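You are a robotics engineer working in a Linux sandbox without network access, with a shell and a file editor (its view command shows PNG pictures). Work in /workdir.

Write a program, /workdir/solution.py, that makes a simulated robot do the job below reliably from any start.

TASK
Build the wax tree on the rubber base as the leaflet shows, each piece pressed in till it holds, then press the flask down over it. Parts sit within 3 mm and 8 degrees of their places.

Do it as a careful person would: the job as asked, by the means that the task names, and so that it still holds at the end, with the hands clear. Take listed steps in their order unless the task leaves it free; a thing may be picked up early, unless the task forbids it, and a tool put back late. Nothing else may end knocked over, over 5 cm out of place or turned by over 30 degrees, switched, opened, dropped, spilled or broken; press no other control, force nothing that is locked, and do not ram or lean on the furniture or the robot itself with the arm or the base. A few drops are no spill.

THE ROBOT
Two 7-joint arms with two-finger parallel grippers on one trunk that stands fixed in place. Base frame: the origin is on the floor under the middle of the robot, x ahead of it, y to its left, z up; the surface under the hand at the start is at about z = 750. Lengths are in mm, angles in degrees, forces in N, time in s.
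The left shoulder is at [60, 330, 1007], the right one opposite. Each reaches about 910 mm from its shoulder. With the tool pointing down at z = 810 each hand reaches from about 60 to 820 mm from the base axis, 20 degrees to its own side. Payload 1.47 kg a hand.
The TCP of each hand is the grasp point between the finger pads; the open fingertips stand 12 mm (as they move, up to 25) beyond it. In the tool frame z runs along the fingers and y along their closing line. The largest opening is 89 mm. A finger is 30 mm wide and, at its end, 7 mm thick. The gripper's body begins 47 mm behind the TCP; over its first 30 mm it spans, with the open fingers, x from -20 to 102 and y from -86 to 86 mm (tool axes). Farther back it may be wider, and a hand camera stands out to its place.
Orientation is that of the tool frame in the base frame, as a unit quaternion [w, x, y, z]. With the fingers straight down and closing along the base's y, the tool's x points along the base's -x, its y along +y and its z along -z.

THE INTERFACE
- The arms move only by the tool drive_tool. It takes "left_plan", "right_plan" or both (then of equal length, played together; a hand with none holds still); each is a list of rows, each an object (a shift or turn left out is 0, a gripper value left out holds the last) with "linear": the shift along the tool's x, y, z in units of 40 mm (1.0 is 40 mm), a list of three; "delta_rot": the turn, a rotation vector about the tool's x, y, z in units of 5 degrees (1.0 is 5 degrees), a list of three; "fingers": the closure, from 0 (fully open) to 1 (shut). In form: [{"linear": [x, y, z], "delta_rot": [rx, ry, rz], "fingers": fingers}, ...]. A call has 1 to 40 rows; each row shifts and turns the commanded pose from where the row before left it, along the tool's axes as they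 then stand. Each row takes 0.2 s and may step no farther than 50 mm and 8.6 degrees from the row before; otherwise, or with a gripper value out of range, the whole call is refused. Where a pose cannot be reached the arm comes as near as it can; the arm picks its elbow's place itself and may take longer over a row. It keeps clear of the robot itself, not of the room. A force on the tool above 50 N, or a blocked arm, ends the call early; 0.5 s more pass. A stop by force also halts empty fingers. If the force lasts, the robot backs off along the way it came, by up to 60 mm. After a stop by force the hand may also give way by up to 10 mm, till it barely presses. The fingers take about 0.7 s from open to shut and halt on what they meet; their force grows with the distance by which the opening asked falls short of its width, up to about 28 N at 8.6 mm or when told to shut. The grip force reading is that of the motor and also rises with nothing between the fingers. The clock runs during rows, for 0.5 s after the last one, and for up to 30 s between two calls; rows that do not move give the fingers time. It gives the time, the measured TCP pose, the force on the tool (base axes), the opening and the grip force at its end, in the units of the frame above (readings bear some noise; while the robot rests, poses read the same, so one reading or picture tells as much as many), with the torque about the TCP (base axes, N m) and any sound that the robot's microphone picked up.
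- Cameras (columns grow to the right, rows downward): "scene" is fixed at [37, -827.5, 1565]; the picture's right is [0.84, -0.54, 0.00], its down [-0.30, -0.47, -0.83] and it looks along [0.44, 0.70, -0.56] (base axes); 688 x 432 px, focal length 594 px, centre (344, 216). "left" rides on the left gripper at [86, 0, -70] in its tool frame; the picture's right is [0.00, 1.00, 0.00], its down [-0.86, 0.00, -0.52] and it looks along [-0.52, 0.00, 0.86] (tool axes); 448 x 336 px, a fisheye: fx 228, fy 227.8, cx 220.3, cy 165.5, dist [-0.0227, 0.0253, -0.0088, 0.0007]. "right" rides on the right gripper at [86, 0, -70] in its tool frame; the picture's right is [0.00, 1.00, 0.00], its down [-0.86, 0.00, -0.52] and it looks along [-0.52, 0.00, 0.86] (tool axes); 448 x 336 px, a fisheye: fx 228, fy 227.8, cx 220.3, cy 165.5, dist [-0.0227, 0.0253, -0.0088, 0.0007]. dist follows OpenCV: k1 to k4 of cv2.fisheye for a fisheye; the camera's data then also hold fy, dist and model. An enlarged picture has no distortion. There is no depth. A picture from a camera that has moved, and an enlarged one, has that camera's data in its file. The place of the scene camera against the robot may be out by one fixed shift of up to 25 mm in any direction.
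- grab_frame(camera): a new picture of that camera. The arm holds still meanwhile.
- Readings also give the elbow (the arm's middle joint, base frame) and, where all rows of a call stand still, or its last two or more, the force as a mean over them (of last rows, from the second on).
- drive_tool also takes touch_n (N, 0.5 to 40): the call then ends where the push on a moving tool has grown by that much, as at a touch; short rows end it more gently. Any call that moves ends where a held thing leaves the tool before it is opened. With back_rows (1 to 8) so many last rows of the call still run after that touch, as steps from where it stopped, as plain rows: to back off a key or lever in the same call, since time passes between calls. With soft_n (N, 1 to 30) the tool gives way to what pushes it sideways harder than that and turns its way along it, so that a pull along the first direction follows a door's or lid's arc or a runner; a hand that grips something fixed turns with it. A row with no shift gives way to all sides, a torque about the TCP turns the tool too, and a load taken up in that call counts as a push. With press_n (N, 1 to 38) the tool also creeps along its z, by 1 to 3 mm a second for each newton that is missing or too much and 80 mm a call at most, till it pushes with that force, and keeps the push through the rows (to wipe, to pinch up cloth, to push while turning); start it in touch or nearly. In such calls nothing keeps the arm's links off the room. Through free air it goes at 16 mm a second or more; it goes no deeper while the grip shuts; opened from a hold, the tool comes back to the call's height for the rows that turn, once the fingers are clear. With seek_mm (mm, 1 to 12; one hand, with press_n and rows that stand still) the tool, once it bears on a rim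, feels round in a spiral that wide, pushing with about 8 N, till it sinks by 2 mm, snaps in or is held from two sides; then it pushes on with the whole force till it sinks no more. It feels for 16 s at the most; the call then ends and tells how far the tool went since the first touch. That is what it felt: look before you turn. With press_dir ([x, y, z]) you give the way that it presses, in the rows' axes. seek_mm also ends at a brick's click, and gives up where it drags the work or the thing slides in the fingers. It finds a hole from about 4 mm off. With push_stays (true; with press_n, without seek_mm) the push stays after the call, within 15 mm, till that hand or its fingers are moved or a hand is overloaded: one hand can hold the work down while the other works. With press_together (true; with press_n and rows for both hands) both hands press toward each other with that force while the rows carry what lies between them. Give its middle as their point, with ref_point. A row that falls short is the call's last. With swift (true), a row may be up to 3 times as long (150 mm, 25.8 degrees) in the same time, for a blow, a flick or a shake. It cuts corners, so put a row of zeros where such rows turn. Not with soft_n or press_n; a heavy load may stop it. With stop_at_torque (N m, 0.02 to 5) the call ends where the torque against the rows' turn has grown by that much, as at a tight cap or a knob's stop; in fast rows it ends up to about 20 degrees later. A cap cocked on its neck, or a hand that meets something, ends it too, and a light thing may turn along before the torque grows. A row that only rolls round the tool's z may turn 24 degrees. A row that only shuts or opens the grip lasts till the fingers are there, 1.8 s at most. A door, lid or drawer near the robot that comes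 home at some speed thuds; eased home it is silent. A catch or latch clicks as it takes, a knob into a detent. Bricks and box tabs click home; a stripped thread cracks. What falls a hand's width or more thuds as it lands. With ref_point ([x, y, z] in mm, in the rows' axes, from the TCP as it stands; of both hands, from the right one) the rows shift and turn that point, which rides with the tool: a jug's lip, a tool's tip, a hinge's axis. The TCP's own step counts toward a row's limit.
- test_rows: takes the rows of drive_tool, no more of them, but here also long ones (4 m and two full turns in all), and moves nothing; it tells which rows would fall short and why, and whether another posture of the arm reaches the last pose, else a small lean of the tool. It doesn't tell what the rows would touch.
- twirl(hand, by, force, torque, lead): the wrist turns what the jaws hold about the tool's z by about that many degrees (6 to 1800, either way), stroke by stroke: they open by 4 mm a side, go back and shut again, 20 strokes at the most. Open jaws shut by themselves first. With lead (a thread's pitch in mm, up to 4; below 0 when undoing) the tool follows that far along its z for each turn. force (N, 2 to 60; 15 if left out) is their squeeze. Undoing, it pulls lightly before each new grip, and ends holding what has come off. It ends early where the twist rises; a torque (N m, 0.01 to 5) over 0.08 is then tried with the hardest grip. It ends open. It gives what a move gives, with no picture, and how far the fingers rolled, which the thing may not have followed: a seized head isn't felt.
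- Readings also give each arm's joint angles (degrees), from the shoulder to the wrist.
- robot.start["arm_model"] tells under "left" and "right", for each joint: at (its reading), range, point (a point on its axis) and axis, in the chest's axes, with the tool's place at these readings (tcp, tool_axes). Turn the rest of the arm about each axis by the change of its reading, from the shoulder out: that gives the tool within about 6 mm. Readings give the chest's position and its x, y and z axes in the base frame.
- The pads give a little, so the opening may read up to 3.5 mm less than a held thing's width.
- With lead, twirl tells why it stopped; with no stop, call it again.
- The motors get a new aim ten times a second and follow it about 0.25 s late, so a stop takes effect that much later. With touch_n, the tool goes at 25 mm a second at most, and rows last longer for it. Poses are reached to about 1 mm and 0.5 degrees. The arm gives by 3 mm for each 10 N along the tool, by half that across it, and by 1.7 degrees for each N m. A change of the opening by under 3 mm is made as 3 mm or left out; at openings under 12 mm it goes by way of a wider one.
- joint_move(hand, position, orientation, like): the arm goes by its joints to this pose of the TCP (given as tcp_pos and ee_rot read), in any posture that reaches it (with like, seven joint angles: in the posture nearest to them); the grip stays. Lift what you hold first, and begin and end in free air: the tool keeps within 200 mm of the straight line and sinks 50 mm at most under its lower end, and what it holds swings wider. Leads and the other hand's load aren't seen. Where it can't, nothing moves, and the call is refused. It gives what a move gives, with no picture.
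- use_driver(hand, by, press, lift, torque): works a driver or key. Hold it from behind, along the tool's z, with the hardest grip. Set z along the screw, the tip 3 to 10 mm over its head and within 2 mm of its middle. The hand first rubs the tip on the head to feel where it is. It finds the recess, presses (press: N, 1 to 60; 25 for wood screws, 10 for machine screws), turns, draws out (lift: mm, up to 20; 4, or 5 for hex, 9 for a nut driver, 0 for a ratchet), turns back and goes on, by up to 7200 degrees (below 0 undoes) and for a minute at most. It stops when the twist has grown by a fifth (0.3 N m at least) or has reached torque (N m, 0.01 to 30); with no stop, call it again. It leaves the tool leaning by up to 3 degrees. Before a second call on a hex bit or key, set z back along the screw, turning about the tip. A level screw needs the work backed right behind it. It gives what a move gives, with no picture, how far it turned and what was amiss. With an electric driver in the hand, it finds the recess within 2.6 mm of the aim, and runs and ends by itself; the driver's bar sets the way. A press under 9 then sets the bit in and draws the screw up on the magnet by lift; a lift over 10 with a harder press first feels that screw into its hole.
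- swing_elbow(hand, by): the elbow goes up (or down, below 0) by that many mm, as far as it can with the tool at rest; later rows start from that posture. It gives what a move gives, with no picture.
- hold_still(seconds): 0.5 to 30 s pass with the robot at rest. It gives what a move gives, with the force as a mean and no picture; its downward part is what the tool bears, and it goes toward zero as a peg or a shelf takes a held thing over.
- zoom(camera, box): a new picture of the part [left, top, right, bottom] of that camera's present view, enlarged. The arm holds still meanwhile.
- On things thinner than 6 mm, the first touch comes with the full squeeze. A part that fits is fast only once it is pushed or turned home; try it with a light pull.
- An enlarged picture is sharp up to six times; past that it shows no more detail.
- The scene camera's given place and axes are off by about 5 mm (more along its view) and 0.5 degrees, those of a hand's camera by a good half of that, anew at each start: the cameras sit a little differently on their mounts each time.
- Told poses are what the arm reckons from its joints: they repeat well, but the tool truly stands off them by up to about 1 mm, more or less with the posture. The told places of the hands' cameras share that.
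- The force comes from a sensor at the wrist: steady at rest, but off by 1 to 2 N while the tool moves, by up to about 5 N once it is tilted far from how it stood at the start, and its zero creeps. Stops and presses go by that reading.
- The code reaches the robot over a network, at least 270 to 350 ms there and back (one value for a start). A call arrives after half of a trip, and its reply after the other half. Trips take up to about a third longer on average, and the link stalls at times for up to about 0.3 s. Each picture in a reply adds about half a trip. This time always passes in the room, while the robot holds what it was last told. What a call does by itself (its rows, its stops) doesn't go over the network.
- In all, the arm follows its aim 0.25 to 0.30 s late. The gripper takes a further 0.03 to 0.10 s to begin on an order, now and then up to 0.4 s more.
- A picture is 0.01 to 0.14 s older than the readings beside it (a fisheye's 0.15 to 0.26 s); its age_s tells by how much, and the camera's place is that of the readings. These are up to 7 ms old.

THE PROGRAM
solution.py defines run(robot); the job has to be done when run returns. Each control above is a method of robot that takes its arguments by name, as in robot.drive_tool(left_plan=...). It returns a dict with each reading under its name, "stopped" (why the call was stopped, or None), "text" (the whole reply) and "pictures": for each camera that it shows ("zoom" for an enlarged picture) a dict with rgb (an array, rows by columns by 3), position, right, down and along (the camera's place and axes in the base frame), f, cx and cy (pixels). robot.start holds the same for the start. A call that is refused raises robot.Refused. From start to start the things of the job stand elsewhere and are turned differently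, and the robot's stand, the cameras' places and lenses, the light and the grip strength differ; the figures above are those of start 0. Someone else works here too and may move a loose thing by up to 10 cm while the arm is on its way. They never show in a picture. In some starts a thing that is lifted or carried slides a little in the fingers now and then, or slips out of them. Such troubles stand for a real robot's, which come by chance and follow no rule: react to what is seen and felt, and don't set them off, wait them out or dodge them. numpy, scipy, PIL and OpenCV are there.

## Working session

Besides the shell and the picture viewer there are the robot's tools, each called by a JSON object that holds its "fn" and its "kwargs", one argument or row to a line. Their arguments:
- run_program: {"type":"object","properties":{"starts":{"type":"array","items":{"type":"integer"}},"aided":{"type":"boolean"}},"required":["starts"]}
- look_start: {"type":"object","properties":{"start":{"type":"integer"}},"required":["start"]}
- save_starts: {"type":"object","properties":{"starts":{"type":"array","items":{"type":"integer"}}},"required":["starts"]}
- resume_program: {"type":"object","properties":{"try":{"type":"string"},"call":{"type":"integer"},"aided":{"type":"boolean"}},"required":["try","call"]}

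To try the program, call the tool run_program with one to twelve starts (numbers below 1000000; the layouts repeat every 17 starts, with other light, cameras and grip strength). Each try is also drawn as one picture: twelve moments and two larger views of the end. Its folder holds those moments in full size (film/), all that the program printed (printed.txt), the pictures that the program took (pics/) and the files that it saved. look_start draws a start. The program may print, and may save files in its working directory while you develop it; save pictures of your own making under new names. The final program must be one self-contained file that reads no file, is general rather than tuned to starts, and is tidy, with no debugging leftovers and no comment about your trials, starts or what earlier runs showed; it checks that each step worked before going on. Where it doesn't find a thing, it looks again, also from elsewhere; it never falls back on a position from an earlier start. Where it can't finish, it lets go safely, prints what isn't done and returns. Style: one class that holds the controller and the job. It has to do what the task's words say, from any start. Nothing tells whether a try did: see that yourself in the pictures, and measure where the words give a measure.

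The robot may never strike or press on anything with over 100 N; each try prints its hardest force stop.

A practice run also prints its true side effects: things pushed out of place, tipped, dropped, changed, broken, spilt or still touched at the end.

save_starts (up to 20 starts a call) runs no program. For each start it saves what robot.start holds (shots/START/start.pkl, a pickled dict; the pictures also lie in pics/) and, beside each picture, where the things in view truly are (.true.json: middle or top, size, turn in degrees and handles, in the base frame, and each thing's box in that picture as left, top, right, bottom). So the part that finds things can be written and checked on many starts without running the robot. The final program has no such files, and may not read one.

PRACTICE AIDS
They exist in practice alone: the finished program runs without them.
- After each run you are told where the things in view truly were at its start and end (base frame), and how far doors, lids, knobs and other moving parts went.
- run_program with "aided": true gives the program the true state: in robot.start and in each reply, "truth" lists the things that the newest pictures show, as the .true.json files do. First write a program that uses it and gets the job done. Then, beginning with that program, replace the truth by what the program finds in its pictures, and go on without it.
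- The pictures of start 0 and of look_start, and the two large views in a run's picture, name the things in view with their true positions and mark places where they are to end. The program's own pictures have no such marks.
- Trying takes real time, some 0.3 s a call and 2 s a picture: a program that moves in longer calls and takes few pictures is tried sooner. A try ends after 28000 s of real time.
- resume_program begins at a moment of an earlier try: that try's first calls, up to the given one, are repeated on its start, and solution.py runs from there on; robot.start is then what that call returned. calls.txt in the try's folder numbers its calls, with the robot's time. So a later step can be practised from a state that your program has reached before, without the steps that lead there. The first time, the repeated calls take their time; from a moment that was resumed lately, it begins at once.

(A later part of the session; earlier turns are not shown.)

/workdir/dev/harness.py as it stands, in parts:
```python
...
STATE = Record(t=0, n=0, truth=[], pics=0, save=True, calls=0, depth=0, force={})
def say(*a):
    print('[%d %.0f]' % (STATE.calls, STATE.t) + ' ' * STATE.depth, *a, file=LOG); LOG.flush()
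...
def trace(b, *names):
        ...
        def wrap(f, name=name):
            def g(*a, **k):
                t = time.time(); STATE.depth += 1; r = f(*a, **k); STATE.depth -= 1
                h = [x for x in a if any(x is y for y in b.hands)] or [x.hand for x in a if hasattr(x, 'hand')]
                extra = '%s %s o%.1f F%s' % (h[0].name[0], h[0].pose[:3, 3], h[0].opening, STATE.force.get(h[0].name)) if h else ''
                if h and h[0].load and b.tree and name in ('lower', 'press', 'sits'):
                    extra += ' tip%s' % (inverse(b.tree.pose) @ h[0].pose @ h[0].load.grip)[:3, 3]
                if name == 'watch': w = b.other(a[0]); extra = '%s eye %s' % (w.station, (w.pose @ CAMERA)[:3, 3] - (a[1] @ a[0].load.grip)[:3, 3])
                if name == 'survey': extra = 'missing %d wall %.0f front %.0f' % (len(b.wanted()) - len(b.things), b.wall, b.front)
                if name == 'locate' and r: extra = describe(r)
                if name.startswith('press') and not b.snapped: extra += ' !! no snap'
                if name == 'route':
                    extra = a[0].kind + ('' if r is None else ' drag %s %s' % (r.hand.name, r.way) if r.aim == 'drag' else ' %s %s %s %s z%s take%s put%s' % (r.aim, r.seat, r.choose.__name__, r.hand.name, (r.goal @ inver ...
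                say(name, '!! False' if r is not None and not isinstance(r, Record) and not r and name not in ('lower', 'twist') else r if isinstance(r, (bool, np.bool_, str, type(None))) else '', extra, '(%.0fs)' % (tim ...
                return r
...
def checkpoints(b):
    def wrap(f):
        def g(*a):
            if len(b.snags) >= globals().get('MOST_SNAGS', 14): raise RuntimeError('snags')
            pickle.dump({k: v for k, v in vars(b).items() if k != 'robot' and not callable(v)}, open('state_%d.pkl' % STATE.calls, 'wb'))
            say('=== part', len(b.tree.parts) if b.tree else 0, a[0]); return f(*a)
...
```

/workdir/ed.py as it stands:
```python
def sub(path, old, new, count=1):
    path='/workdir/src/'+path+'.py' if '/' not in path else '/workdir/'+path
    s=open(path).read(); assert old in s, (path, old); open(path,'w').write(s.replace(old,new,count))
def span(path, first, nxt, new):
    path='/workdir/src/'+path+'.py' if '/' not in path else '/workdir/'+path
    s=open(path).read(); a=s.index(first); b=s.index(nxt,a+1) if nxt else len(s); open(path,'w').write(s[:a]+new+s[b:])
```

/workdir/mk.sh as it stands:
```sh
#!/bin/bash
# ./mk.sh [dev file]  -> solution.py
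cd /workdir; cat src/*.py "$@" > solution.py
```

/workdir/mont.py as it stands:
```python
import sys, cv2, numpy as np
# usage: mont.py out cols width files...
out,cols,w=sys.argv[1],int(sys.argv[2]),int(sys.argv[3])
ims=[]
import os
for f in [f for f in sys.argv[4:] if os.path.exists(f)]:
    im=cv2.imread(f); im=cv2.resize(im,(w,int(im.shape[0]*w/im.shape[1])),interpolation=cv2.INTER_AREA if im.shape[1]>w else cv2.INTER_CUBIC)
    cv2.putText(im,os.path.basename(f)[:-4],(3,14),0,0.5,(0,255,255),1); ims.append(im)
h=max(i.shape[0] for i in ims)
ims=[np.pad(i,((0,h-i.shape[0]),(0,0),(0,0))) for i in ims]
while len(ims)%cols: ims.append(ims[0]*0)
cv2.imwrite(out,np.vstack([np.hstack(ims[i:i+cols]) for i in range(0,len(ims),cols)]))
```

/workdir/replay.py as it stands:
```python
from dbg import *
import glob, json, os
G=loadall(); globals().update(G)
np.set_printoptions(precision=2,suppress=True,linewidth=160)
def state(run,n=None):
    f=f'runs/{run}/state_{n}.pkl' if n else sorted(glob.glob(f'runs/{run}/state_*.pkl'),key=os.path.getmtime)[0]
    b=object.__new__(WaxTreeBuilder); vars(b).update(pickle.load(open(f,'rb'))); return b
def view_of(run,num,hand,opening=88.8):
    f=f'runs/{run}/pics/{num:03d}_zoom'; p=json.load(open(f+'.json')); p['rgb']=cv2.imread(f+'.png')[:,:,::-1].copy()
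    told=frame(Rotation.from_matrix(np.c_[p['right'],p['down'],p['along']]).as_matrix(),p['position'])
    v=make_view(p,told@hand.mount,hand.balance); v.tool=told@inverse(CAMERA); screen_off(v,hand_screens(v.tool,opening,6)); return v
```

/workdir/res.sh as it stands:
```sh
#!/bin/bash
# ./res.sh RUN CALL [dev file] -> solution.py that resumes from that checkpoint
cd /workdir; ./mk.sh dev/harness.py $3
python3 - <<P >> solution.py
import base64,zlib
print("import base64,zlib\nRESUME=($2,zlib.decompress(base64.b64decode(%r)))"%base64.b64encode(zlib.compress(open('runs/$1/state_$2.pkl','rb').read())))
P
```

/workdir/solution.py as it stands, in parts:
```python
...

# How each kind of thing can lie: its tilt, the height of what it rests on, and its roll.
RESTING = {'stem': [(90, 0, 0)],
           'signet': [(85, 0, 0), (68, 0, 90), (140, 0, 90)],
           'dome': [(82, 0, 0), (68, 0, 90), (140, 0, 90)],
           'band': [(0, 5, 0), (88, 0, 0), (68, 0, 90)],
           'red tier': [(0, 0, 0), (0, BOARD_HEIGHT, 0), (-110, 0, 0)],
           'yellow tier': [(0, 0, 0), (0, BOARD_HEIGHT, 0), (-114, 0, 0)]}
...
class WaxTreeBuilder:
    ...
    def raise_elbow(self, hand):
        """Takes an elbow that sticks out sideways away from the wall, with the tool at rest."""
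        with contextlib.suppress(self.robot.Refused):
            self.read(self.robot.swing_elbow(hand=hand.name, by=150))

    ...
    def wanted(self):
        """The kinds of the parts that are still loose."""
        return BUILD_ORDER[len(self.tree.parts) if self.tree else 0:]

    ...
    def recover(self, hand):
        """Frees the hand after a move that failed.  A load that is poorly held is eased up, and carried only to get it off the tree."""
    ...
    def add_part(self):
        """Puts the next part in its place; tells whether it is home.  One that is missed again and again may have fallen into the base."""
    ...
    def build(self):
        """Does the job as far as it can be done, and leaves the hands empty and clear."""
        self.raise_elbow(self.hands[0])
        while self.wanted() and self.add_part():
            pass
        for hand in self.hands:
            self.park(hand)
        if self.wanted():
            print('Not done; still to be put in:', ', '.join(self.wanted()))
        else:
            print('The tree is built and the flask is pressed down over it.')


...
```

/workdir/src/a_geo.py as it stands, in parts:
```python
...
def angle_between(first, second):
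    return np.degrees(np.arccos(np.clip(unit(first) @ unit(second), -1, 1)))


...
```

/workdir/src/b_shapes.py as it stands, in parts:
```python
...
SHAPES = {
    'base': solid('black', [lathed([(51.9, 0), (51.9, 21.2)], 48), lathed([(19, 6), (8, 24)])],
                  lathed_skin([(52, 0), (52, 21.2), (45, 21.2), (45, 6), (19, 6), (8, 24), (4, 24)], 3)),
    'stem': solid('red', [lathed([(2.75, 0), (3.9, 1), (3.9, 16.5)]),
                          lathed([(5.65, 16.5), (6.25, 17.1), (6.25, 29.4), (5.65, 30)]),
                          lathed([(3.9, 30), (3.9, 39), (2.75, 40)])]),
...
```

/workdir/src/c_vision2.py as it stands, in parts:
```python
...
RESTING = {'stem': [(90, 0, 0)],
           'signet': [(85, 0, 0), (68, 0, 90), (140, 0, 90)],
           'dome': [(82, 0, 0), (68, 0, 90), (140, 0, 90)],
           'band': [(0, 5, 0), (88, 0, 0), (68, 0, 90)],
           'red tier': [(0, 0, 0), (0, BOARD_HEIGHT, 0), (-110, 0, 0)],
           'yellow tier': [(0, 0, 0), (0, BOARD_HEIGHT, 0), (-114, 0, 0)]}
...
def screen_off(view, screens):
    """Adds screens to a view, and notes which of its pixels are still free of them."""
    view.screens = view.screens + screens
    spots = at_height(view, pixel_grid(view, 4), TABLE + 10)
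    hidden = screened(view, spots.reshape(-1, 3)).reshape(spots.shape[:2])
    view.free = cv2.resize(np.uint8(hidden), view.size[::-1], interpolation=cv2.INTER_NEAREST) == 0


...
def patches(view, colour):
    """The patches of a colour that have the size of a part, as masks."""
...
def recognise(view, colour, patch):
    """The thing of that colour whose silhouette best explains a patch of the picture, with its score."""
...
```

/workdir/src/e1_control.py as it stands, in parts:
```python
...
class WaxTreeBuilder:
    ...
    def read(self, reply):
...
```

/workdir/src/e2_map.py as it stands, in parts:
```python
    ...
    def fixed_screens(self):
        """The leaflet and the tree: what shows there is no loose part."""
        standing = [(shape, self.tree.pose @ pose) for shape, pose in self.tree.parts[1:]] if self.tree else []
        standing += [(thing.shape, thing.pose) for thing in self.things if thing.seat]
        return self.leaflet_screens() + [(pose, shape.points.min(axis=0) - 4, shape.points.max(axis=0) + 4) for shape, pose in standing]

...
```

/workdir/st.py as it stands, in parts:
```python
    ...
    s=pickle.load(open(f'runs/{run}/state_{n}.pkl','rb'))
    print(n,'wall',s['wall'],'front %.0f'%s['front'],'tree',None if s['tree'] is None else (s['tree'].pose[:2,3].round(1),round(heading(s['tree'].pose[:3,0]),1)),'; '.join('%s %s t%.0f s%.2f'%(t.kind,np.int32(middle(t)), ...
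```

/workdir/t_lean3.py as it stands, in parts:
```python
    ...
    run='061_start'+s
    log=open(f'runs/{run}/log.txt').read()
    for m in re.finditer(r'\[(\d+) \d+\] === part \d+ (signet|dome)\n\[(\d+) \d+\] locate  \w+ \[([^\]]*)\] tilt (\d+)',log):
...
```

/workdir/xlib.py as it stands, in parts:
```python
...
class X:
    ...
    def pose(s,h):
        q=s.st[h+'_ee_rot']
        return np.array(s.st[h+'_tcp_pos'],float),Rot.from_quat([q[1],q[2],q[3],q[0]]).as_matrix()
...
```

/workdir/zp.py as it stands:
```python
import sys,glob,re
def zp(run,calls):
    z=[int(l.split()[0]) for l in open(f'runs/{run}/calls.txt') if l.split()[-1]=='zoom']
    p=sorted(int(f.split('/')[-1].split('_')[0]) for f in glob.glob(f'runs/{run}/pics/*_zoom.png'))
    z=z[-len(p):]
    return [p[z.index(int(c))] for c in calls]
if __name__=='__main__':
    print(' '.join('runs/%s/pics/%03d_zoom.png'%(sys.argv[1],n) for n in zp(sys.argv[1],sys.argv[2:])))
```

```bash
cd /workdir && cat src/a_geo.py src/e1_control.py
```

```text
"""Builds the wax tree of the leaflet on its rubber base and presses the flask down over it.

The hands' cameras map the table by fitting the parts' outlines to their pictures.  Each part is then taken with a
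grasp that is checked for room and reach, lined up over its seat while the other hand's camera watches, and pressed
in till it is heard to snap.  A part that lies badly is first moved, or stood loosely in a seat and taken anew.
"""
import contextlib
import itertools
from types import SimpleNamespace as Record

import cv2
import numpy as np
from scipy.linalg import block_diag
from scipy.spatial import ConvexHull, cKDTree
from scipy.spatial.transform import Rotation

X, Y, Z = np.eye(3)


# ---------------------------------------------------------------- poses (4 x 4 matrices, mm)

def unit(vector):
    return np.asarray(vector, float) / np.linalg.norm(vector)


def frame(rotation=np.eye(3), origin=(0, 0, 0)):
    pose = np.eye(4)
    pose[:3, :3], pose[:3, 3] = rotation, origin
    return pose


def shift(vector):
    return frame(origin=vector)


def turn(axis, degrees):
    return frame(Rotation.from_rotvec(np.radians(degrees) * np.asarray(axis, float)).as_matrix())


def inverse(pose):
    return frame(pose[:3, :3].T, -pose[:3, :3].T @ pose[:3, 3])


def apply(pose, points):
    return np.asarray(points, float) @ pose[:3, :3].T + pose[:3, 3]


def difference(start, end):
    """The shift (mm) and rotation vector (degrees), in base axes, from one pose to another."""
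    spin = Rotation.from_matrix(end[:3, :3] @ start[:3, :3].T).as_rotvec(degrees=True)
    return np.r_[end[:3, 3] - start[:3, 3], spin]


def nudged(pose, change):
    """The pose after a shift and a turn about its own origin, both in base axes."""
    spin = Rotation.from_rotvec(change[3:], degrees=True).as_matrix()
    return frame(spin @ pose[:3, :3], pose[:3, 3] + change[:3])


def upright(pose, origin):
    """The pose without its tilt, at another origin."""
    return shift(origin) @ turn(Z, heading(pose[:3, 0]))


def between(low, high):
    """A pose straight over the low one, on the way up to the high one."""
    return shift(0.5 * (high[2, 3] - low[2, 3]) * Z) @ low


def heading(vector):
    return np.degrees(np.arctan2(vector[1], vector[0]))


def angle_between(first, second):
    return np.degrees(np.arccos(np.clip(unit(first) @ unit(second), -1, 1)))


def wrapped(degrees, period=360):
    return (degrees + period / 2) % period - period / 2


# ---------------------------------------------------------------- the controller and the job

BUILD_ORDER = ['base', 'stem', 'red tier', *['band'] * 5, 'yellow tier', *['signet'] * 5, 'dome', 'flask']
CUPS = [apply(turn(Z, yaw), CUP_CIRCLE * X) + (CUP_HEIGHT - PEG_DEPTH) * Z for yaw in (0, 72, -72, 144, -144)]
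# For each part the earlier one that bears it, and its place on that.
SEATS = [None, (0, 7.5 * Z), (0, 37.5 * Z), *((2, cup) for cup in CUPS), (2, 46.4 * Z), *((8, cup) for cup in CUPS),
         (8, (46.2 - PEG_DEPTH) * Z), (0, 8 * Z)]
# How far each kind of part goes into its seat.
DEPTHS = {'stem': 16.5, 'red tier': 10, 'yellow tier': 10, 'flask': 13, **dict.fromkeys(RINGS, PEG_DEPTH)}
# How far above its seat a part stands before it is pressed in.
LOOSE = 1.2
# How far above a seat's mouth a part is lined up with it.
HOVER = 2.5
# A finger's corner sinks to the table in a thin ring, but only so much below its aim where it would jam.
HOOKING = {'band': 0.5, 'stem': 2}
# How freely a load shifts and turns between the pads, along the tool's axes, by what they have hold of.
PLAY = {'faces': (1, 0.1, 1, 2, 3, 0.3), 'wall': (1, 0.3, 1, 0.7, 2, 1), 'round': (1, 0.3, 1, 3, 3, 3)}
# The openings at which the fingertips dip into the flask's mouth, and at which they fill it.
DIPPING = 50.0
SPREAD = 66.0
RIM_OPENING = 17.0
TREE_HEIGHT = 165.0
CRUISE_HEIGHT = TABLE + 215
LOOK_HEIGHT = TABLE + 320
SURVEY_HEIGHT = TABLE + 330
PARKING = {'left': (330, 370), 'right': (240, -560)}
# Camera places (x, y) and elevations from which the whole table shows.
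SURVEY = {'right': [(620, -180, 87), (450, -180, 105)],
          'left': [(620, 90, 87), (450, 90, 105), (450, 360, 105), (620, 360, 87)]}
SURVEY_OFFSETS = [(0, 0, 0), (45, -70, -30), (-40, 70, -30)]
# Where on the table both hands work with ease.
WORK_SPOT = (500, 100)
DOWNWARD = np.array([turn(Z, yaw) @ turn(X, 180) for yaw in range(0, 360, 45)])
# How often a part is tried, and how often it may not be found, before the job is given up.
ATTEMPTS = 24
MISSES = 11
TOUCH = 3.0
SEATING = 5.0
BUMP = 10.0
# The force that takes each kind of part home, and by how much the last push is harder.
PRESSES = {'red tier': 24, 'yellow tier': 24, 'flask': 22, **dict.fromkeys(['stem', *RINGS], 15)}
HARDER = 1.35
# Under a push a cup bends outward by so many degrees.
BEND = 2.0
FINGER_MATCH = 0.66
TREE_MATCH = 0.4
LEAST_EASE = 2.0
LEAST_ROOM = 0.4
LEAST_SCORE = {'black': 0.3, 'red': 0.25, 'yellow': 0.22, 'green': 0.25, 'blue': 0.1, 'pink': 0.25, 'grey': 0.35}


class WaxTreeBuilder:
    """Drives both arms, keeps track of what lies on the table, and does the job."""

    def __init__(self, robot):
        self.robot = robot
        self.hands = [Record(name=name, side=side, arm=read_arm(robot.start, name), lens=robot.start['pictures'][name], mount=np.eye(4),
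                             bias=np.zeros(3), balance=np.ones(3), mount_match=0.0, load=None, station=None)
                      for name, side in (('left', 1), ('right', -1))]
        self.wall = 480.0
        self.front = 620.0
        self.leaflet = None
        self.wood = np.zeros(MAP.shape[:2])
        self.things = []
        self.tree = None
        self.snags = []
        self.snapped = False
        self.random = np.random.default_rng(0)
        self.read(robot.start)

    # ------------------------------------------------------------ moving

    def other(self, hand):
        return self.hands[hand is self.hands[0]]

    def read(self, reply):
        for hand in self.hands:
            if f'{hand.name}_tcp_pos' in reply:
                rotation = Rotation.from_quat(np.roll(reply[f'{hand.name}_ee_rot'], -1)).as_matrix()
                hand.pose = frame(rotation, reply[f'{hand.name}_tcp_pos'])
                hand.joints = np.array(reply[f'{hand.name}_joint angles'])
                hand.opening = reply[f'{hand.name}_opening']
        self.snapped |= 'snap' in str(reply.get('heard'))
        return reply

    def drive(self, hand, rows, **options):
        return self.read(self.robot.drive_tool(**{f'{hand.name}_plan': rows}, **options))

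    def glide(self, hand, *targets, step=35.0, **options):
        """Moves the tool along straight lines; tells whether it went all the way."""
        rows = rows_through([hand.pose, *targets], step) + [{'linear': [0, 0, 0]}]
        return not any(self.drive(hand, rows[first:first + 40], **options)['stopped'] for first in range(0, len(rows), 40))

    def set_opening(self, hand, opening):
        self.drive(hand, [{'fingers': float(np.clip(1 - opening / FULL_OPENING, 0, 1))}])

    def extremes(self, hand, pose):
        """The outermost points of the hand and its load at a tool pose."""
        points = hand_corners(pose[None], hand.opening)[0]
        return np.vstack([points, apply(pose @ hand.load.grip, hand.load.shape.points)]) if hand.load else points

    def gate(self, hand, pose):
        """A pose in free air over the given one, drawn in from the leaflet, the wall and the end of the reach."""
        outward = (pose[:3, 3] - 250 * pose[:3, 2] - hand.arm.points[0]) * [1, 1, 0]
        spot = pose[:3, 3] - unit(outward) * max(np.linalg.norm(outward) - 560, 0)
        spread = self.extremes(hand, pose) - pose[:3, 3]
        spot[2] = max(spot[2], CRUISE_HEIGHT - spread[:, 2].min())
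        return frame(pose[:3, :3], np.minimum(spot, [self.front, self.wall - max(spread[:, 1].max() + 55, 140), np.inf]))

    def swing(self, hand, target, joints, splits=3):
        """Goes by the joints to a pose in free air; by halves where the way would dip, stray or is refused."""
        like = solve_arm(hand.arm, target[None], [joints])[0][0]
        path = np.linspace(hand.joints, like, 11)
        links, _, tools = arm_chain(hand.arm, path)
        points, elbow = np.vstack([self.extremes(hand, tool) for tool in tools]), links[:, 3, 1]
        off_wall = elbow.max() < max(self.wall - ELBOW_ROOM, elbow[0], elbow[-1]) + 5
        clear = off_wall and points[:, 2].min() > CRUISE_HEIGHT - 30 and np.all(points[:, :2] < [self.front + 110, self.wall - 20])
        if clear or not splits:
            quaternion = np.roll(Rotation.from_matrix(target[:3, :3]).as_quat(), 1)
            try:
                return not self.read(self.robot.joint_move(hand=hand.name, position=target[:3, 3].tolist(),
                                                           orientation=quaternion.tolist(), like=like.tolist()))['stopped']
            except self.robot.Refused:
                if not splits:
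                    return False
        halfway = self.gate(hand, tools[5])
        posture = path[5] if off_wall else postures(hand.arm, halfway[None], self.wall)[0][0]
        return self.swing(hand, halfway, posture, splits - 1) and self.swing(hand, target, like, splits - 1)

    def cruise(self, hand, target, joints=None):
        """Goes up and across to the gate of a pose, in the posture that leads down to those joint angles."""
        if joints is None:
            joints = postures(hand.arm, target[None], self.wall)[0][0]
        leave, hand.station = self.gate(hand, hand.pose), None
        risen = np.abs(difference(hand.pose, leave)).max() < 5 or self.glide(hand, between(hand.pose, leave), leave)
        return risen and self.swing(hand, self.gate(hand, target), joints)

    def come_down(self, hand, target):
        """Goes from its gate to a pose, with care where things may be in the way."""
        if self.extremes(hand, target)[:, 2].min() > TABLE + FLASK_LENGTH + 20:
            return self.glide(hand, between(target, hand.pose), target)
        return self.glide(hand, between(target, hand.pose)) and self.glide(hand, target, touch_n=BUMP)

    def travel(self, hand, target, joints=None):
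        return self.cruise(hand, target, joints) and self.come_down(hand, target)

    def lower(self, hand, distance, step=0.7, force=TOUCH):
        """Lowers the hand gently by that far at the most; tells whether it touched something."""
        count = int(np.clip(np.ceil(distance / step), 1, 38))
        rows = [{'linear': (-hand.pose[2, :3] * distance / count / 40).tolist()}] * count
        return bool(self.drive(hand, rows, touch_n=force)['stopped'])

    def raise_elbow(self, hand):
        """Takes an elbow that sticks out sideways away from the wall, with the tool at rest."""
        with contextlib.suppress(self.robot.Refused):
            self.read(self.robot.swing_elbow(hand=hand.name, by=150))

    def park(self, hand):
        """Takes a hand out of the way, after one that watches it."""
        if self.other(hand).station == 'watching':
            self.park(self.other(hand))
        place = shift((*PARKING[hand.name], CRUISE_HEIGHT + 60)) @ turn(X, 180)
        if hand.station != 'parked' and any(self.travel(hand, place) for _ in range(2)):
            hand.station = 'parked'

    # ------------------------------------------------------------ looking

    def look(self, hand, spot, size):
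        """An enlarged picture, so many mm wide, round a spot."""
        lens = hand.lens
        local = apply(inverse(hand.pose @ CAMERA), spot)
        outward = np.radians(angle_between(local, Z)) * local[:2] / (np.linalg.norm(local[:2]) + 1e-9)
        half = np.clip(lens['f'] * np.arctan(size / 2 / np.linalg.norm(local)), 28, 160)
        middle = np.clip([lens['cx'], lens['cy']] + lens['f'] * outward, half, lens['rgb'].shape[1::-1] - half)
        box = np.int32(np.r_[middle - half, middle + half]).tolist()
        picture = self.robot.zoom(camera=hand.name, box=box)['pictures']['zoom']
        axes = Rotation.from_matrix(np.c_[picture['right'], picture['down'], picture['along']]).as_matrix()
        # A picture's data tell the hand's pose more finely than the readings do, but with a bias against them.
        told = frame(axes, picture['position']) @ inverse(CAMERA)
        hand.bias += 0.4 * ((told - hand.pose)[:3, 3] - hand.bias)
        hand.pose = shift(-hand.bias) @ told
        view = make_view(picture, hand.pose @ CAMERA @ hand.mount, hand.balance)
        view.tool = hand.pose
        screen_off(view, hand_screens(view.tool, hand.opening, 6) + hand_screens(self.other(hand).pose, self.other(hand).opening))
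        if hand.load and hand.load.by_faces:
            pad = (-40, hand.opening / 2 - 0.7, 0), (40, hand.opening / 2 + 1, 40)
            view.screens += [(view.tool @ turn(Z, yaw), *pad) for yaw in (0, 180)]
        return view
```

```bash
cd /workdir && for s in 87 89 90 93 94; do echo "== $s"; grep -E '!!|thud' runs/061_start$s/log.txt | grep -v 'REFUSED joint_move it found' | cut -c1-150; done
```

```text
== 87
[110 243]   sits !! False l [726.2 249.2 802. ] o12.9 F[ 0.   0.  -0.4] tip[-0.3 -0.5 22.8] (0s)
[110 243]  insert !! False l [726.2 249.2 802. ] o12.9 F[ 0.   0.  -0.4] (18s)
[576 1166]  pick !! False l [742.5 280.4 925.5] o15.2 F[0.8 0.4 0.6] (14s)
[576 1166] move !! False l [742.5 280.4 925.5] o15.2 F[0.8 0.4 0.6] (14s)
[909 1884]   !! stopped drive_tool stopped in row 1 (left hand): the held thing left the tool; the commanded pose is now the measured one
== 89
[699 1353]  pick !! False r [ 459.2 -268.7  821.6] o27.2 F[1.1 0.1 1. ] (6s)
[699 1353] move !! False r [ 459.2 -268.7  821.6] o27.2 F[1.1 0.1 1. ] (6s)
[890 1761]  insert !! False l [ 568.6   95.5 1117.1] o5.6 F[-0.2 -1.2 -2.7] (8s)
[930 1850]   !! stopped drive_tool stopped in row 1 (left hand): the held thing left the tool; the commanded pose is now the measured one
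== 90
[598 1166]   GRIP !! lost m0.13 [0. 0. 0. 0. 0. 0.]
[598 1166]  insert !! False r [698.3 133.  902.3] o8.8 F[ 0.2  0.6 -0.4] (26s)
[598 1166]  lift !! False r [698.3 133.  902.3] o8.8 F[ 0.2  0.6 -0.4] (0s)
[598 1166] move !! False r [698.3 133.  902.3] o8.8 F[ 0.2  0.6 -0.4] (38s)
[798 1619]   GRIP !! lost m0.00 [0. 0. 0. 0. 0. 0.]
[798 1619]  insert !! False l [653.8 148.1 894.8] o8.8 F[-0.4 -0.7  0.5] (11s)
[798 1619]  lift !! False l [653.8 148.1 894.8] o8.8 F[-0.4 -0.7  0.5] (0s)
[798 1619] move !! False l [653.8 148.1 894.8] o8.8 F[-0.4 -0.7  0.5] (31s)
[1027 2159]   !! stopped drive_tool stopped in row 1 (left hand): the held thing left the tool; the commanded pose is now the measured one
== 93
[55 119]  pick !! False l [439.6 163.4 820.7] o19.2 F[0.  0.1 0.7] (4s)
[55 119] move !! False l [439.6 163.4 820.7] o19.2 F[0.  0.1 0.7] (4s)
[362 721]   GRIP !! lost m0.18 [0. 0. 0. 0. 0. 0.]
[362 721]  insert !! False l [649.7  74.8 868.2] o4.8 F[-0.1 -0.7 -0.1] (27s)
[375 754]   GRIP !! lost m0.15 [0. 0. 0. 0. 0. 0.]
[375 754]  insert !! False l [650.1  74.5 868.1] o4.8 F[ 0.3 -0.7  0. ] (34s)
[388 786]   GRIP !! lost m0.18 [0. 0. 0. 0. 0. 0.]
[388 786]  insert !! False l [650.3  74.1 868.3] o4.8 F[ 0.2 -0.5  0. ] (34s)
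[404 826]   GRIP !! lost m0.00 [0. 0. 0. 0. 0. 0.]
[404 826]  insert !! False l [651.4  79.5 848.9] o4.8 F[ 0.  -0.8  0.1] (55s)
[405 836] move !! False l [650.9  79.7 873.2] o4.8 F[-0.1 -0.7  0.1] (183s)
[605 1270]  pick !! False l [675.2  93.7 960.9] o14.8 F[ 0.3 -0.2  0. ] (9s)
[605 1270] move !! False l [675.2  93.7 960.9] o14.8 F[ 0.3 -0.2  0. ] (9s)
[1082 2292]   !! stopped drive_tool stopped in row 2 (left hand): the held thing left the tool; the commanded pose is now the measured one
== 94
[63 134]  pick !! False l [559.2 436.9 789.8] o24.5 F[-0.2 -0.1  0. ] (5s)
[63 134] move !! False l [559.2 436.9 789.8] o24.5 F[-0.2 -0.1  0. ] (6s)
[518 995]   GRIP !! lost m0.22 [0. 0. 0. 0. 0. 0.]
[518 995]  insert !! False l [598.7 170.3 895. ] o8.7 F[-0.1 -0.4  0. ] (20s)
[518 995]  lift !! False l [598.7 170.3 895. ] o8.7 F[-0.1 -0.4  0. ] (0s)
[518 995] move !! False l [598.7 170.3 895. ] o8.7 F[-0.1 -0.4  0. ] (40s)
[725 1462]  insert !! False l [583.5  87.3 874.4] o20.1 F[-0.9  0.1  0.2] (36s)
[884 1784]   !! stopped drive_tool stopped in row 6 (left hand): the held thing left the tool; the commanded pose is now the measured one
[884 1784]   heard: thud  [('heard', 'thud')]
[884 1784]  set_down !! False l [ 476.8 -171.3  947.6] o0.0 F[-0.7  0.4  0.3] (2s)
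[884 1784] move !! False l [ 476.8 -171.3  947.6] o0.0 F[-0.7  0.4  0.3] (18s)
[1061 2209]   !! stopped drive_tool stopped in row 3 (left hand): the held thing left the tool; the commanded pose is now the measured one
```

```bash
cd /workdir && python3 mont.py v/m.jpg 4 400 runs/061_start88/o0216.jpg runs/061_start88/o0217.jpg runs/061_start93/o0361.jpg runs/061_start93/o0362.jpg runs/061_start90/o0597.jpg runs/061_start90/o0598.jpg runs/061_start94/o0517.jpg runs/061_start94/o0518.jpg; awk -F'[][ ]' '$2>=195 && $2<=217' runs/061_start88/log.txt | cut -c1-170;  awk -F'[][ ]' '$2>=570 && $2<=598' runs/061_start90/log.txt | cut -c1-170
```

```text
[196 404] locate  band [434.   73.1 771.9] tilt 1 s0.93 m1.00 (8s)
[196 404] route  band home 4 grasps left z[ 0. -0. -1.] take[ 34  13   0 130   0  36 -55] put[ 12  36   0  87   0  56 102] (4s)
[202 420]   fit sight_thing | m0.89 n237 s198 0.2 -1.5 0.8 -5.0 -0.6 1.7
[204 424]   fit sight_thing | m0.94 n254 s230 -0.2 -0.3 1.0 1.4 0.9 0.1
[206 428]  pick True l [435.   67.5 801.8] o5.9 F[ 0.2 -0.1 -0.1] (8s)
[207 430]  lift True l [435.5  67.8 826.9] o5.9 F[ 0.1 -0.2 -0.5] (1s)
[210 437]   fit tree_stays | m0.83 n469 s348 0.1 -0.9 0.1 -0.0 0.0 -0.1
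[215 452]   watch None watching eye [-249.4 -143.6  120.6] (5s)
[217 452]   fit sight_up | m0.85 n1009 s844 -0.1 0.1 0.0 -0.1 -0.1 0.8 | m0.00 n119 s-60 0.0 0.0 0.0 0.0 0.0 0.0
[217 452]   GRIP !! lost m0.00 [0. 0. 0. 0. 0. 0.]
[217 452]  insert !! False l [665.  197.7 868.8] o4.8 F[-0.1 -0.2 -0.2] (25s)
[574 1112] locate  signet [ 445.  -104.2  753.6] tilt 84 s0.84 m0.99 (6s)
[574 1112] route  signet seat 11 grasps right z[ 0.3  1.  -0.1] take[ 72  19 -41 134  23  32 124] put[  24   56    1   75  113   56 -112] (9s)
[580 1130]   fit sight_thing | m0.99 n283 s277 0.1 -0.0 -0.5 1.2 -11.0 0.8
[582 1133]   fit sight_thing | m0.99 n276 s273 0.3 0.3 -0.7 -0.1 -0.1 -0.1
[584 1137]    touch row 6 
[584 1137]   lower True r [ 441.8 -116.9  775.3] o27.2 F[0.  0.3 0.1] (1s)
[585 1139]  pick True r [ 442.  -116.9  775.4] o20.4 F[0.1 0.3 0.5] (10s)
[587 1141]   fit examine | m0.98 n253 s247 -0.6 0.1 0.5 1.1 -0.5 -0.7
[587 1141]  lift True r [ 441.9 -116.7  800.3] o20.4 F[-0.1  0.2 -0.2] (2s)
[588 1144]   !! REFUSED joint_move it found no way there; nothing moved
[591 1152]   fit tree_stays | m0.98 n151 s146 -1.0 1.3 -0.0 0.0 -0.0 0.1
[596 1166]   watch None watching eye [-288.     0.9  120. ] (7s)
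[598 1166]   fit sight_up | m0.81 n1244 s1036 0.2 -0.4 0.1 -0.0 0.0 -0.0 | m0.13 n69 s-21 0.2 0.0 -1.2 -1.6 -3.5 -0.7
[598 1166]   GRIP !! lost m0.13 [0. 0. 0. 0. 0. 0.]
[598 1166]  insert !! False r [698.3 133.  902.3] o8.8 F[ 0.2  0.6 -0.4] (26s)
[598 1166]  lift !! False r [698.3 133.  902.3] o8.8 F[ 0.2  0.6 -0.4] (0s)
[598 1166] move !! False r [698.3 133.  902.3] o8.8 F[ 0.2  0.6 -0.4] (38s)
```

View /workdir/v/m.jpg

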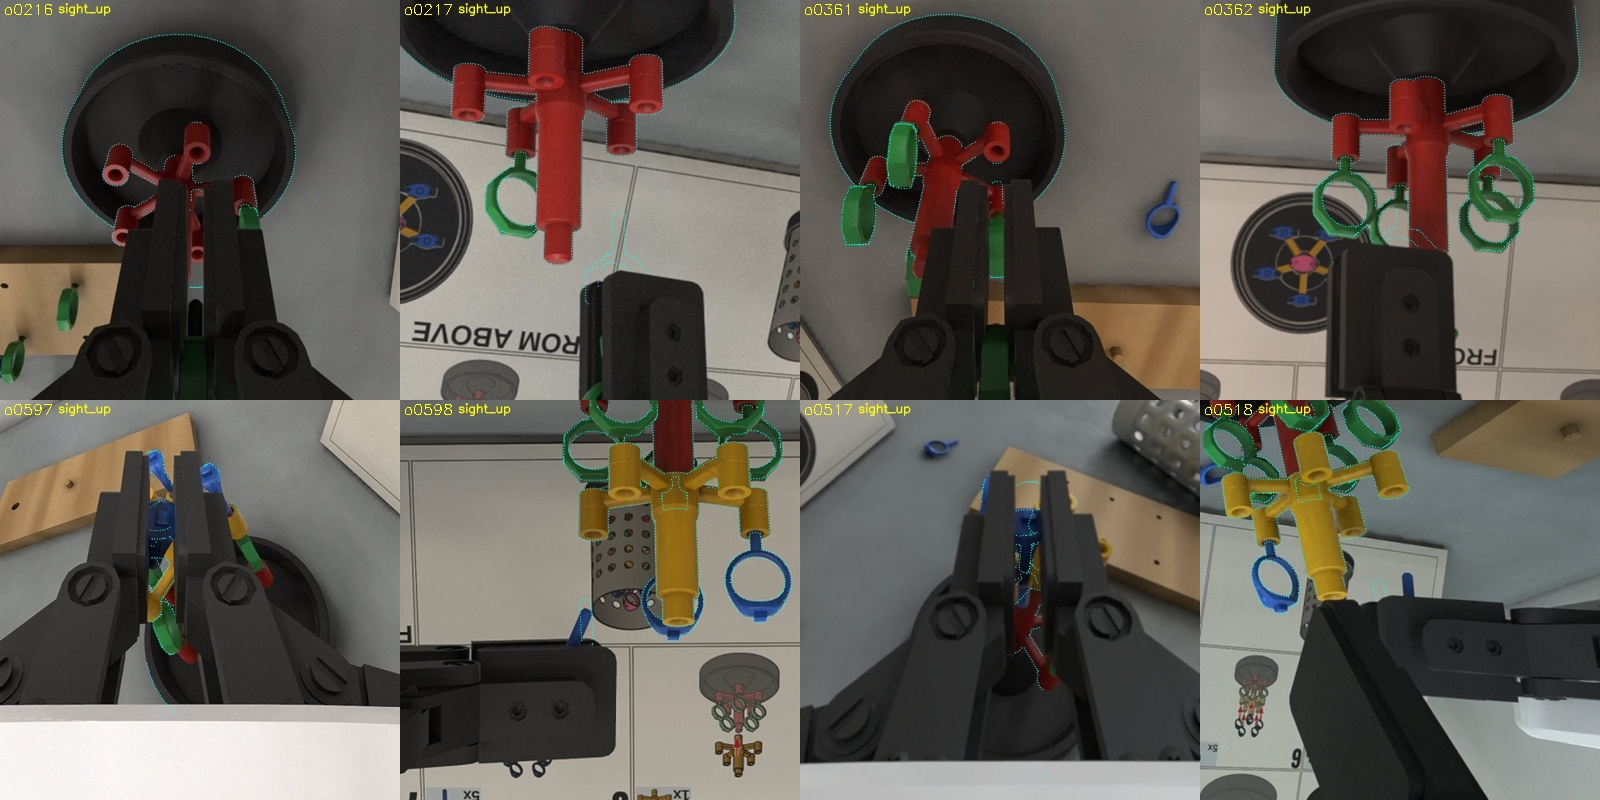

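```bash
cd /workdir && cat > t_lean4.py <<'E'
from replay import *
import time,re,sys
from zp import zp
old={k:list(v) for k,v in RESTING.items()}
for s in sys.argv[1:]:
    run='061_start'+s
    log=open(f'runs/{run}/log.txt').read()
    for m in re.finditer(r'\[(\d+) \d+\] === part \d+ (band)\n\[(\d+) \d+\] locate  \w+ \[([^\]]*)\] tilt (\d+)',log):
        st,kind,call,pos,tilt=m.groups()
        if st==call: continue
        pos=np.array([float(x) for x in pos.split()])
        b=state(run,st); hand=b.hands[0 if pos[1]>-80 else 1]
        v=view_of(run,zp(run,[call])[0],hand); screen_off(v,b.fixed_screens()); col=SHAPES[kind].colour
        res=[]
        for pt in patches(v,col):
            out=[]
            for ways in (old[kind],[(56,0,0)]):
                RESTING[kind][:]=ways; t=recognise(v,col,pt); out.append('t%.0f s%.2f'%(angle_between(t.pose[:3,2],Z),t.score))
            res.append('/'.join(out))
        print(s,call,*res,sep=' | ')
E
(python3 t_lean4.py 88 > /tmp/a.txt & python3 t_lean4.py 93 > /tmp/b.txt; wait); cat /tmp/a.txt /tmp/b.txt
```

```text
88 | 147 | t1 s0.82/t56 s0.20 | t1 s0.88/t55 s0.20 | t1 s0.88/t56 s0.23 | t1 s0.94/t56 s0.12
88 | 196 | t1 s0.93/t56 s0.00 | t1 s0.89/t56 s0.20
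88 | 274 | t0 s0.92/t55 s0.27 | t0 s0.92/t56 s0.00
88 | 317 | t68 s0.95/t56 s0.16
88 | 330 | t1 s0.90/t56 s0.21 | t0 s0.94/t56 s0.00
88 | 373 | t0 s0.93/t56 s0.00
88 | 422 | t86 s0.88/t59 s0.61
88 | 510 | t87 s0.85/t59 s0.59
93 | 169 | t1 s0.89/t56 s0.20 | t0 s0.92/t56 s0.00 | t1 s0.91/t56 s0.25
93 | 212 | t1 s0.86/t56 s0.20 | t1 s0.88/t56 s0.20 | t0 s0.92/t56 s0.00 | t1 s0.92/t55 s0.26
93 | 255 | t1 s0.91/t56 s0.24 | t1 s0.92/t56 s0.00
93 | 298 | t1 s0.86/t56 s0.20 | t0 s0.92/t56 s0.00
93 | 341 | t1 s0.91/t56 s0.00
93 | 421 | t68 s0.95/t57 s0.16
93 | 468 | t88 s0.86/t59 s0.64
```

```bash
cd /workdir && cat > /tmp/e.py <<'E'
from ed import *
sub('c_vision2',"""           'signet': [(85, 0, 0), (68, 0, 90), (140, 0, 90)],
           'dome': [(82, 0, 0), (68, 0, 90), (140, 0, 90)],
           'band': [(0, 5, 0), (88, 0, 0), (68, 0, 90)],
""","""           'signet': [(85, 0, 0), (56, 0, 0), (68, 0, 90), (140, 0, 90)],
           'dome': [(82, 0, 0), (56, 0, 0), (68, 0, 90), (140, 0, 90)],
           'band': [(0, 5, 0), (88, 0, 0), (56, 0, 0), (68, 0, 90)],
""")
sub('c_vision2',"# How each kind of thing can lie: its tilt, the height of what it rests on, and its roll.",
"# How each kind of thing can stand, lie, or lean on a board's edge: its tilt, the height of what it rests on, and its roll.")
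sub('e5_job','''        """Does the job as far as it can be done, and leaves the hands empty and clear."""
        self.raise_elbow(self.hands[0])
        while self.wanted() and self.add_part():
            pass
''','''        """Does the job as far as it can be done, and leaves the hands empty and clear.  A step that breaks off is begun anew."""
        self.raise_elbow(self.hands[0])
        for _ in range(RESTARTS):
            try:
                while self.wanted() and self.add_part():
                    pass
                break
            except Exception as error:
                print('A step broke off:', repr(error))
                for hand in self.hands:
                    self.recover(hand)
''')
sub('e1_control',"""# How often a part is tried, and how often it may not be found, before the job is given up.
ATTEMPTS = 24
MISSES = 11
""","""# How often a part is tried, how often it may not be found, and how often a step may break off, before the job is given up.
ATTEMPTS = 24
MISSES = 11
RESTARTS = 4
""")
E
PYTHONPATH=.:$PYTHONPATH python3 /tmp/e.py
python3 - <<'E'
s=open('dev/harness.py').read()
s=s.replace("if len(b.snags) >= globals().get('MOST_SNAGS', 14): raise RuntimeError('snags')","if len(b.snags) >= globals().get('MOST_SNAGS', 22): raise SystemError('snags')")
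s=s.replace("t = time.time(); STATE.depth += 1; r = f(*a, **k); STATE.depth -= 1","""t = time.time(); STATE.depth += 1
                try: r = f(*a, **k)
                except Exception:
                    say('!! ERROR', traceback.format_exc()[-400:]); raise
                finally: STATE.depth -= 1""")
open('dev/harness.py','w').write(s)
E
./res.sh 061_start88 1072; python3 -c "import ast;ast.parse(open('solution.py').read())"; sed -n 1071,1074p runs/061_start88/calls.txt
```

```text
1071 2251.4 s drive_tool
1072 2251.8 s zoom
1073 2279.9 s drive_tool
1074 2283.2 s joint_move
```

{"fn": "resume_program", "kwargs": {
  "try": "061_start88",
  "call": 1072
}}

```text
start 88: the program ran to its end; ended at 2590 s after 147 calls; force stops 0; side effects: none; picture: runs/062_start88/film.png
truly, at the start (base frame, mm): rubber sprue base middle [655.0, 166.0, 762.0], turned -7.0 degrees; wax stem middle [627.0, 263.0, 756.0], turned -87.0 degrees; red wax tier middle [456.0, 454.0, 778.0], turned -132.0 degrees; wax band middle [435.0, 74.0, 772.0], turned -90.0 degrees; wax band middle [475.0, 26.0, 772.0], turned -90.0 degrees; wax band middle [515.0, 74.0, 772.0], turned -90.0 degrees; wax band middle [555.0, 26.0, 772.0], turned -90.0 degrees; wax band middle [595.0, 74.0, 772.0], turned -90.0 degrees; yellow wax tier middle [475.0, 275.0, 773.0], turned -91.0 degrees; wax signet middle [380.0, -58.0, 753.0], turned 74.0 degrees; wax signet middle [699.0, -199.0, 753.0], turned 83.0 degrees; wax signet middle [384.0, 187.0, 753.0], turned -139.0 degrees; wax signet middle [515.0, -27.0, 753.0], turned 111.0 degrees; wax signet middle [672.0, 0.0, 753.0], turned -35.0 degrees; wax dome middle [694.0, 317.0, 754.0], turned 32.0 degrees; perforated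 flask middle [633.0, -89.0, 794.0], turned 146.0 degrees
truly, at the end (base frame, mm): rubber sprue base middle [662.0, 162.0, 762.0], turned -6.0 degrees; wax stem middle [662.0, 162.0, 778.0], turned -89.0 degrees; red wax tier middle [663.0, 160.0, 816.0], turned -155.0 degrees; wax band middle [768.0, 54.0, 753.0], turned -47.0 degrees; wax band middle [667.0, 189.0, 811.0], turned 100.0 degrees; wax band middle [689.0, 166.0, 811.0], turned -83.0 degrees; wax band middle [674.0, 138.0, 811.0], turned 95.0 degrees; wax band middle [603.0, 252.0, 758.0], turned 129.0 degrees; yellow wax tier middle [665.0, 162.0, 857.0], turned -85.0 degrees; wax signet middle [673.0, 137.0, 859.0], turned 93.0 degrees; wax signet middle [699.0, -199.0, 753.0], turned 83.0 degrees; wax signet middle [624.0, 298.0, 753.0], turned 43.0 degrees; wax signet middle [690.0, 166.0, 859.0], turned 80.0 degrees; wax signet middle [565.0, 176.0, 753.0], turned 77.0 degrees; wax dome middle [662.0, 162.0, 890.0], turned -86.0 degrees; perforated flask middle [662.0, 162.0, 833.0], turned -63.0 degrees
The tree is built and the flask is pressed down over it.
```

```bash
cd /workdir && cut -c1-170 runs/062_start88/log.txt | grep -v ' fit ' | head -40; ls dev; cat dev/corner.py
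```

```text
[1073 2260] === part 14 dome
[1078 2267] locate  dome [447.6 229.  758. ] tilt 68 s0.93 m1.00 (4s)
[1078 2267] route  dome drag left [ 8.1 39.2 -0. ] (0s)
[1084 2287]   lower False l [449.1 207.8 790.7] o12.3 F[-0.7 -0.3 -0.6] (1s)
[1086 2292]  drag True l [457.7 246.9 821.4] o12.3 F[-0.5  0.3 -0.9] (7s)
[1086 2292] move True l [457.7 246.9 821.4] o12.3 F[-0.5  0.3 -0.9] (7s)
[1086 2292] === part 14 dome
[1091 2300] locate  dome [448.3 239.7 754.6] tilt 80 s0.93 m1.00 (4s)
[1091 2300] route  dome seat 14 grasps left z[ 0.7  0.7 -0.2] take[ 12   9   0 142   0  27  28] put[ 75  47 -46 104 -64  54 134] (11s)
[1101 2331]    touch row 6 
[1101 2331]   lower True l [455.1 241.6 775.1] o27.7 F[-0.7  0.1 -0.2] (0s)
[1102 2332]  pick True l [455.2 241.5 775.3] o19.9 F[-0.5 -0.3 -0.2] (9s)
[1104 2335]  lift True l [454.4 241.9 800.6] o19.9 F[-0.6  0.5 -0.7] (2s)
[1110 2347]   watch None parked eye [-335.2 -723.9  212.1] (0s)
[1117 2358]   lower False l [652.4 144.6 901.5] o19.9 F[-2.3  2.3  0. ] tip[  0.4   0.6 124.4] (2s)
[1118 2358]   sits True l [652.3 144.6 901.5] o19.9 F[-2.3  2.3  0. ] tip[  0.2   0.6 124.4] (0s)
[1118 2358]  insert True l [652.3 144.6 901.5] o19.9 F[-2.3  2.3  0. ] (15s)
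[1121 2363] move True l [638.9 118.  905. ] o24.9 F[-2.1  2.5 -0.2] (27s)
[1121 2363] === part 14 dome
[1121 2363]  still_seated True  (0s)
[1121 2363] locate  dome [660.8 162.  890.9] tilt 0 s0.00 m0.98 (0s)
[1121 2363] route  dome home 14 grasps left z[-0.  0. -1.] take[ 15  32   0  79   0  67 -10] put[ 15  32   0  79   0  67 -69] (0s)
[1131 2382]  pick True l [660.4 162.5 922.5] o12.0 F[-0.6  0.  -0.4] (7s)
[1132 2385]  twist True l [661.9 163.1 922.6] o12.0 F[-0.7  0.1 -1. ] (2s)
[1133 2387]   heard: snap 15.0 [('heard', 'snap')]
[1133 2387]  press None l [665.3 163.  920.7] o12.3 F[-1.5  0.7 15.1] tip[  5.1  -1.  121.6] (2s)
[1136 2391] move True l [661.8 163.2 937.6] o16.0 F[-0.9  0.2 -1.1] (14s)
[1136 2391] === part 15 flask
[1142 2402] locate  flask [633.2 -90.5 794.5] tilt 90 s0.55 m0.55 (8s)
[1142 2402] route  flask table None grasps left z[ 0. -0. -1.] take[  60   47   -1  102 -111   77 -116] put[ 20  -2   0 130   0  51 -69] (1s)
[1154 2434]  pick True l [556.2 -97.1 836.4] o5.6 F[-1.8  2.4 -2.8] (11s)
[1156 2436]  lift True l [556.6 -96.7 862.3] o5.6 F[-1.3  1.8 -6.7] (2s)
[1164 2457]    touch row 8 
[1164 2457]   lower True l [466.2 179.4 905.6] o5.6 F[-0.4  0.1 -4. ] tip[-150.1   32.3  152.4] (1s)
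[1166 2460]  set_down True l [467.1 179.7 935.9] o12.9 F[-0.8  0.3 -1.3] (13s)
[1166 2460] move True l [467.1 179.7 935.9] o12.9 F[-0.8  0.3 -1.3] (26s)
[1166 2460] === part 15 flask
[1171 2468] locate  flask [502.5 176.1 825. ] tilt 0 s0.41 m0.62 (9s)
[1171 2468] route  flask home 15 grasps left z[-0.  0. -1.] take[ 17  11   0 114   0  54 107] put[ -21   35   44   87  -26   67 -131] (14s)
[1181 2507]  pick True l [544.9 175.  904.4] o5.3 F[-0.7  0.  -1.1] (11s)
bias.py
corner.py
first.py
flask.py
flask2.py
harness.py
moat.py
near.py
p9.py
presspics.py
r1.py
survey0.py
t1.py
t2.py
t3.py
t4.py

def experiment(b):
    b.add_part()
    rings = [t for t in b.things if t.kind in ('signet', 'dome')]
    rings.sort(key=lambda t: -(t.kind == 'dome') * 1000 - np.linalg.norm(middle(t)[:2] - WORK_SPOT) + 3 * min(b.gaps(apply(t.pose, RING_CENTRE * Z), b.obstacles(without=t)), 40))
    for k, old in enumerate(rings[:4]):
        t = b.seen_again(old)
        if not t: say('RES not seen'); continue
        plan = b.plan(t, b.free_places(t), corner_grasps)
        if plan:
            ok = b.move(t, Record(**vars(plan), aim='table', seat=None, goals=b.free_places(t)))
            say('RES corner', describe(t), 'lean %.0f' % angle_between(plan.grasp.tool[:3, 2], -Z), 'off %.0f' % wrapped(heading(plan.grasp.tool[:3, 2]) - heading(t.pose[:3, 2])), plan.hand.name, ok)
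            if not ok: b.recover(plan.hand)
            t = b.seen_again(min((o for o in b.things if o.kind == t.kind), key=lambda o: np.linalg.norm(middle(o) - plan.hand.pose[:3, 3])))
            if not t: say('RES not seen'); continue
            say('RES   then', describe(t))
        plan = b.plan_drag(t)
        if plan:
            was = middle(t); off = wrapped(heading(plan.tool[:3, 2]) - heading(t.pose[:3, 2])); way = wrapped(heading(plan.way) - heading(t.pose[:3, 2]))
            ok = b.drag(t, plan); t = b.seen_again(t)
            say('RES drag', ok, 'lean %.0f off %.0f way %.0f' % (angle_between(plan.tool[:3, 2], -Z), off, way), t and describe(t), t and '%.0f/%.0f' % (np.linalg.norm(middle(t) - was), np.linalg.norm(plan.way)))
```

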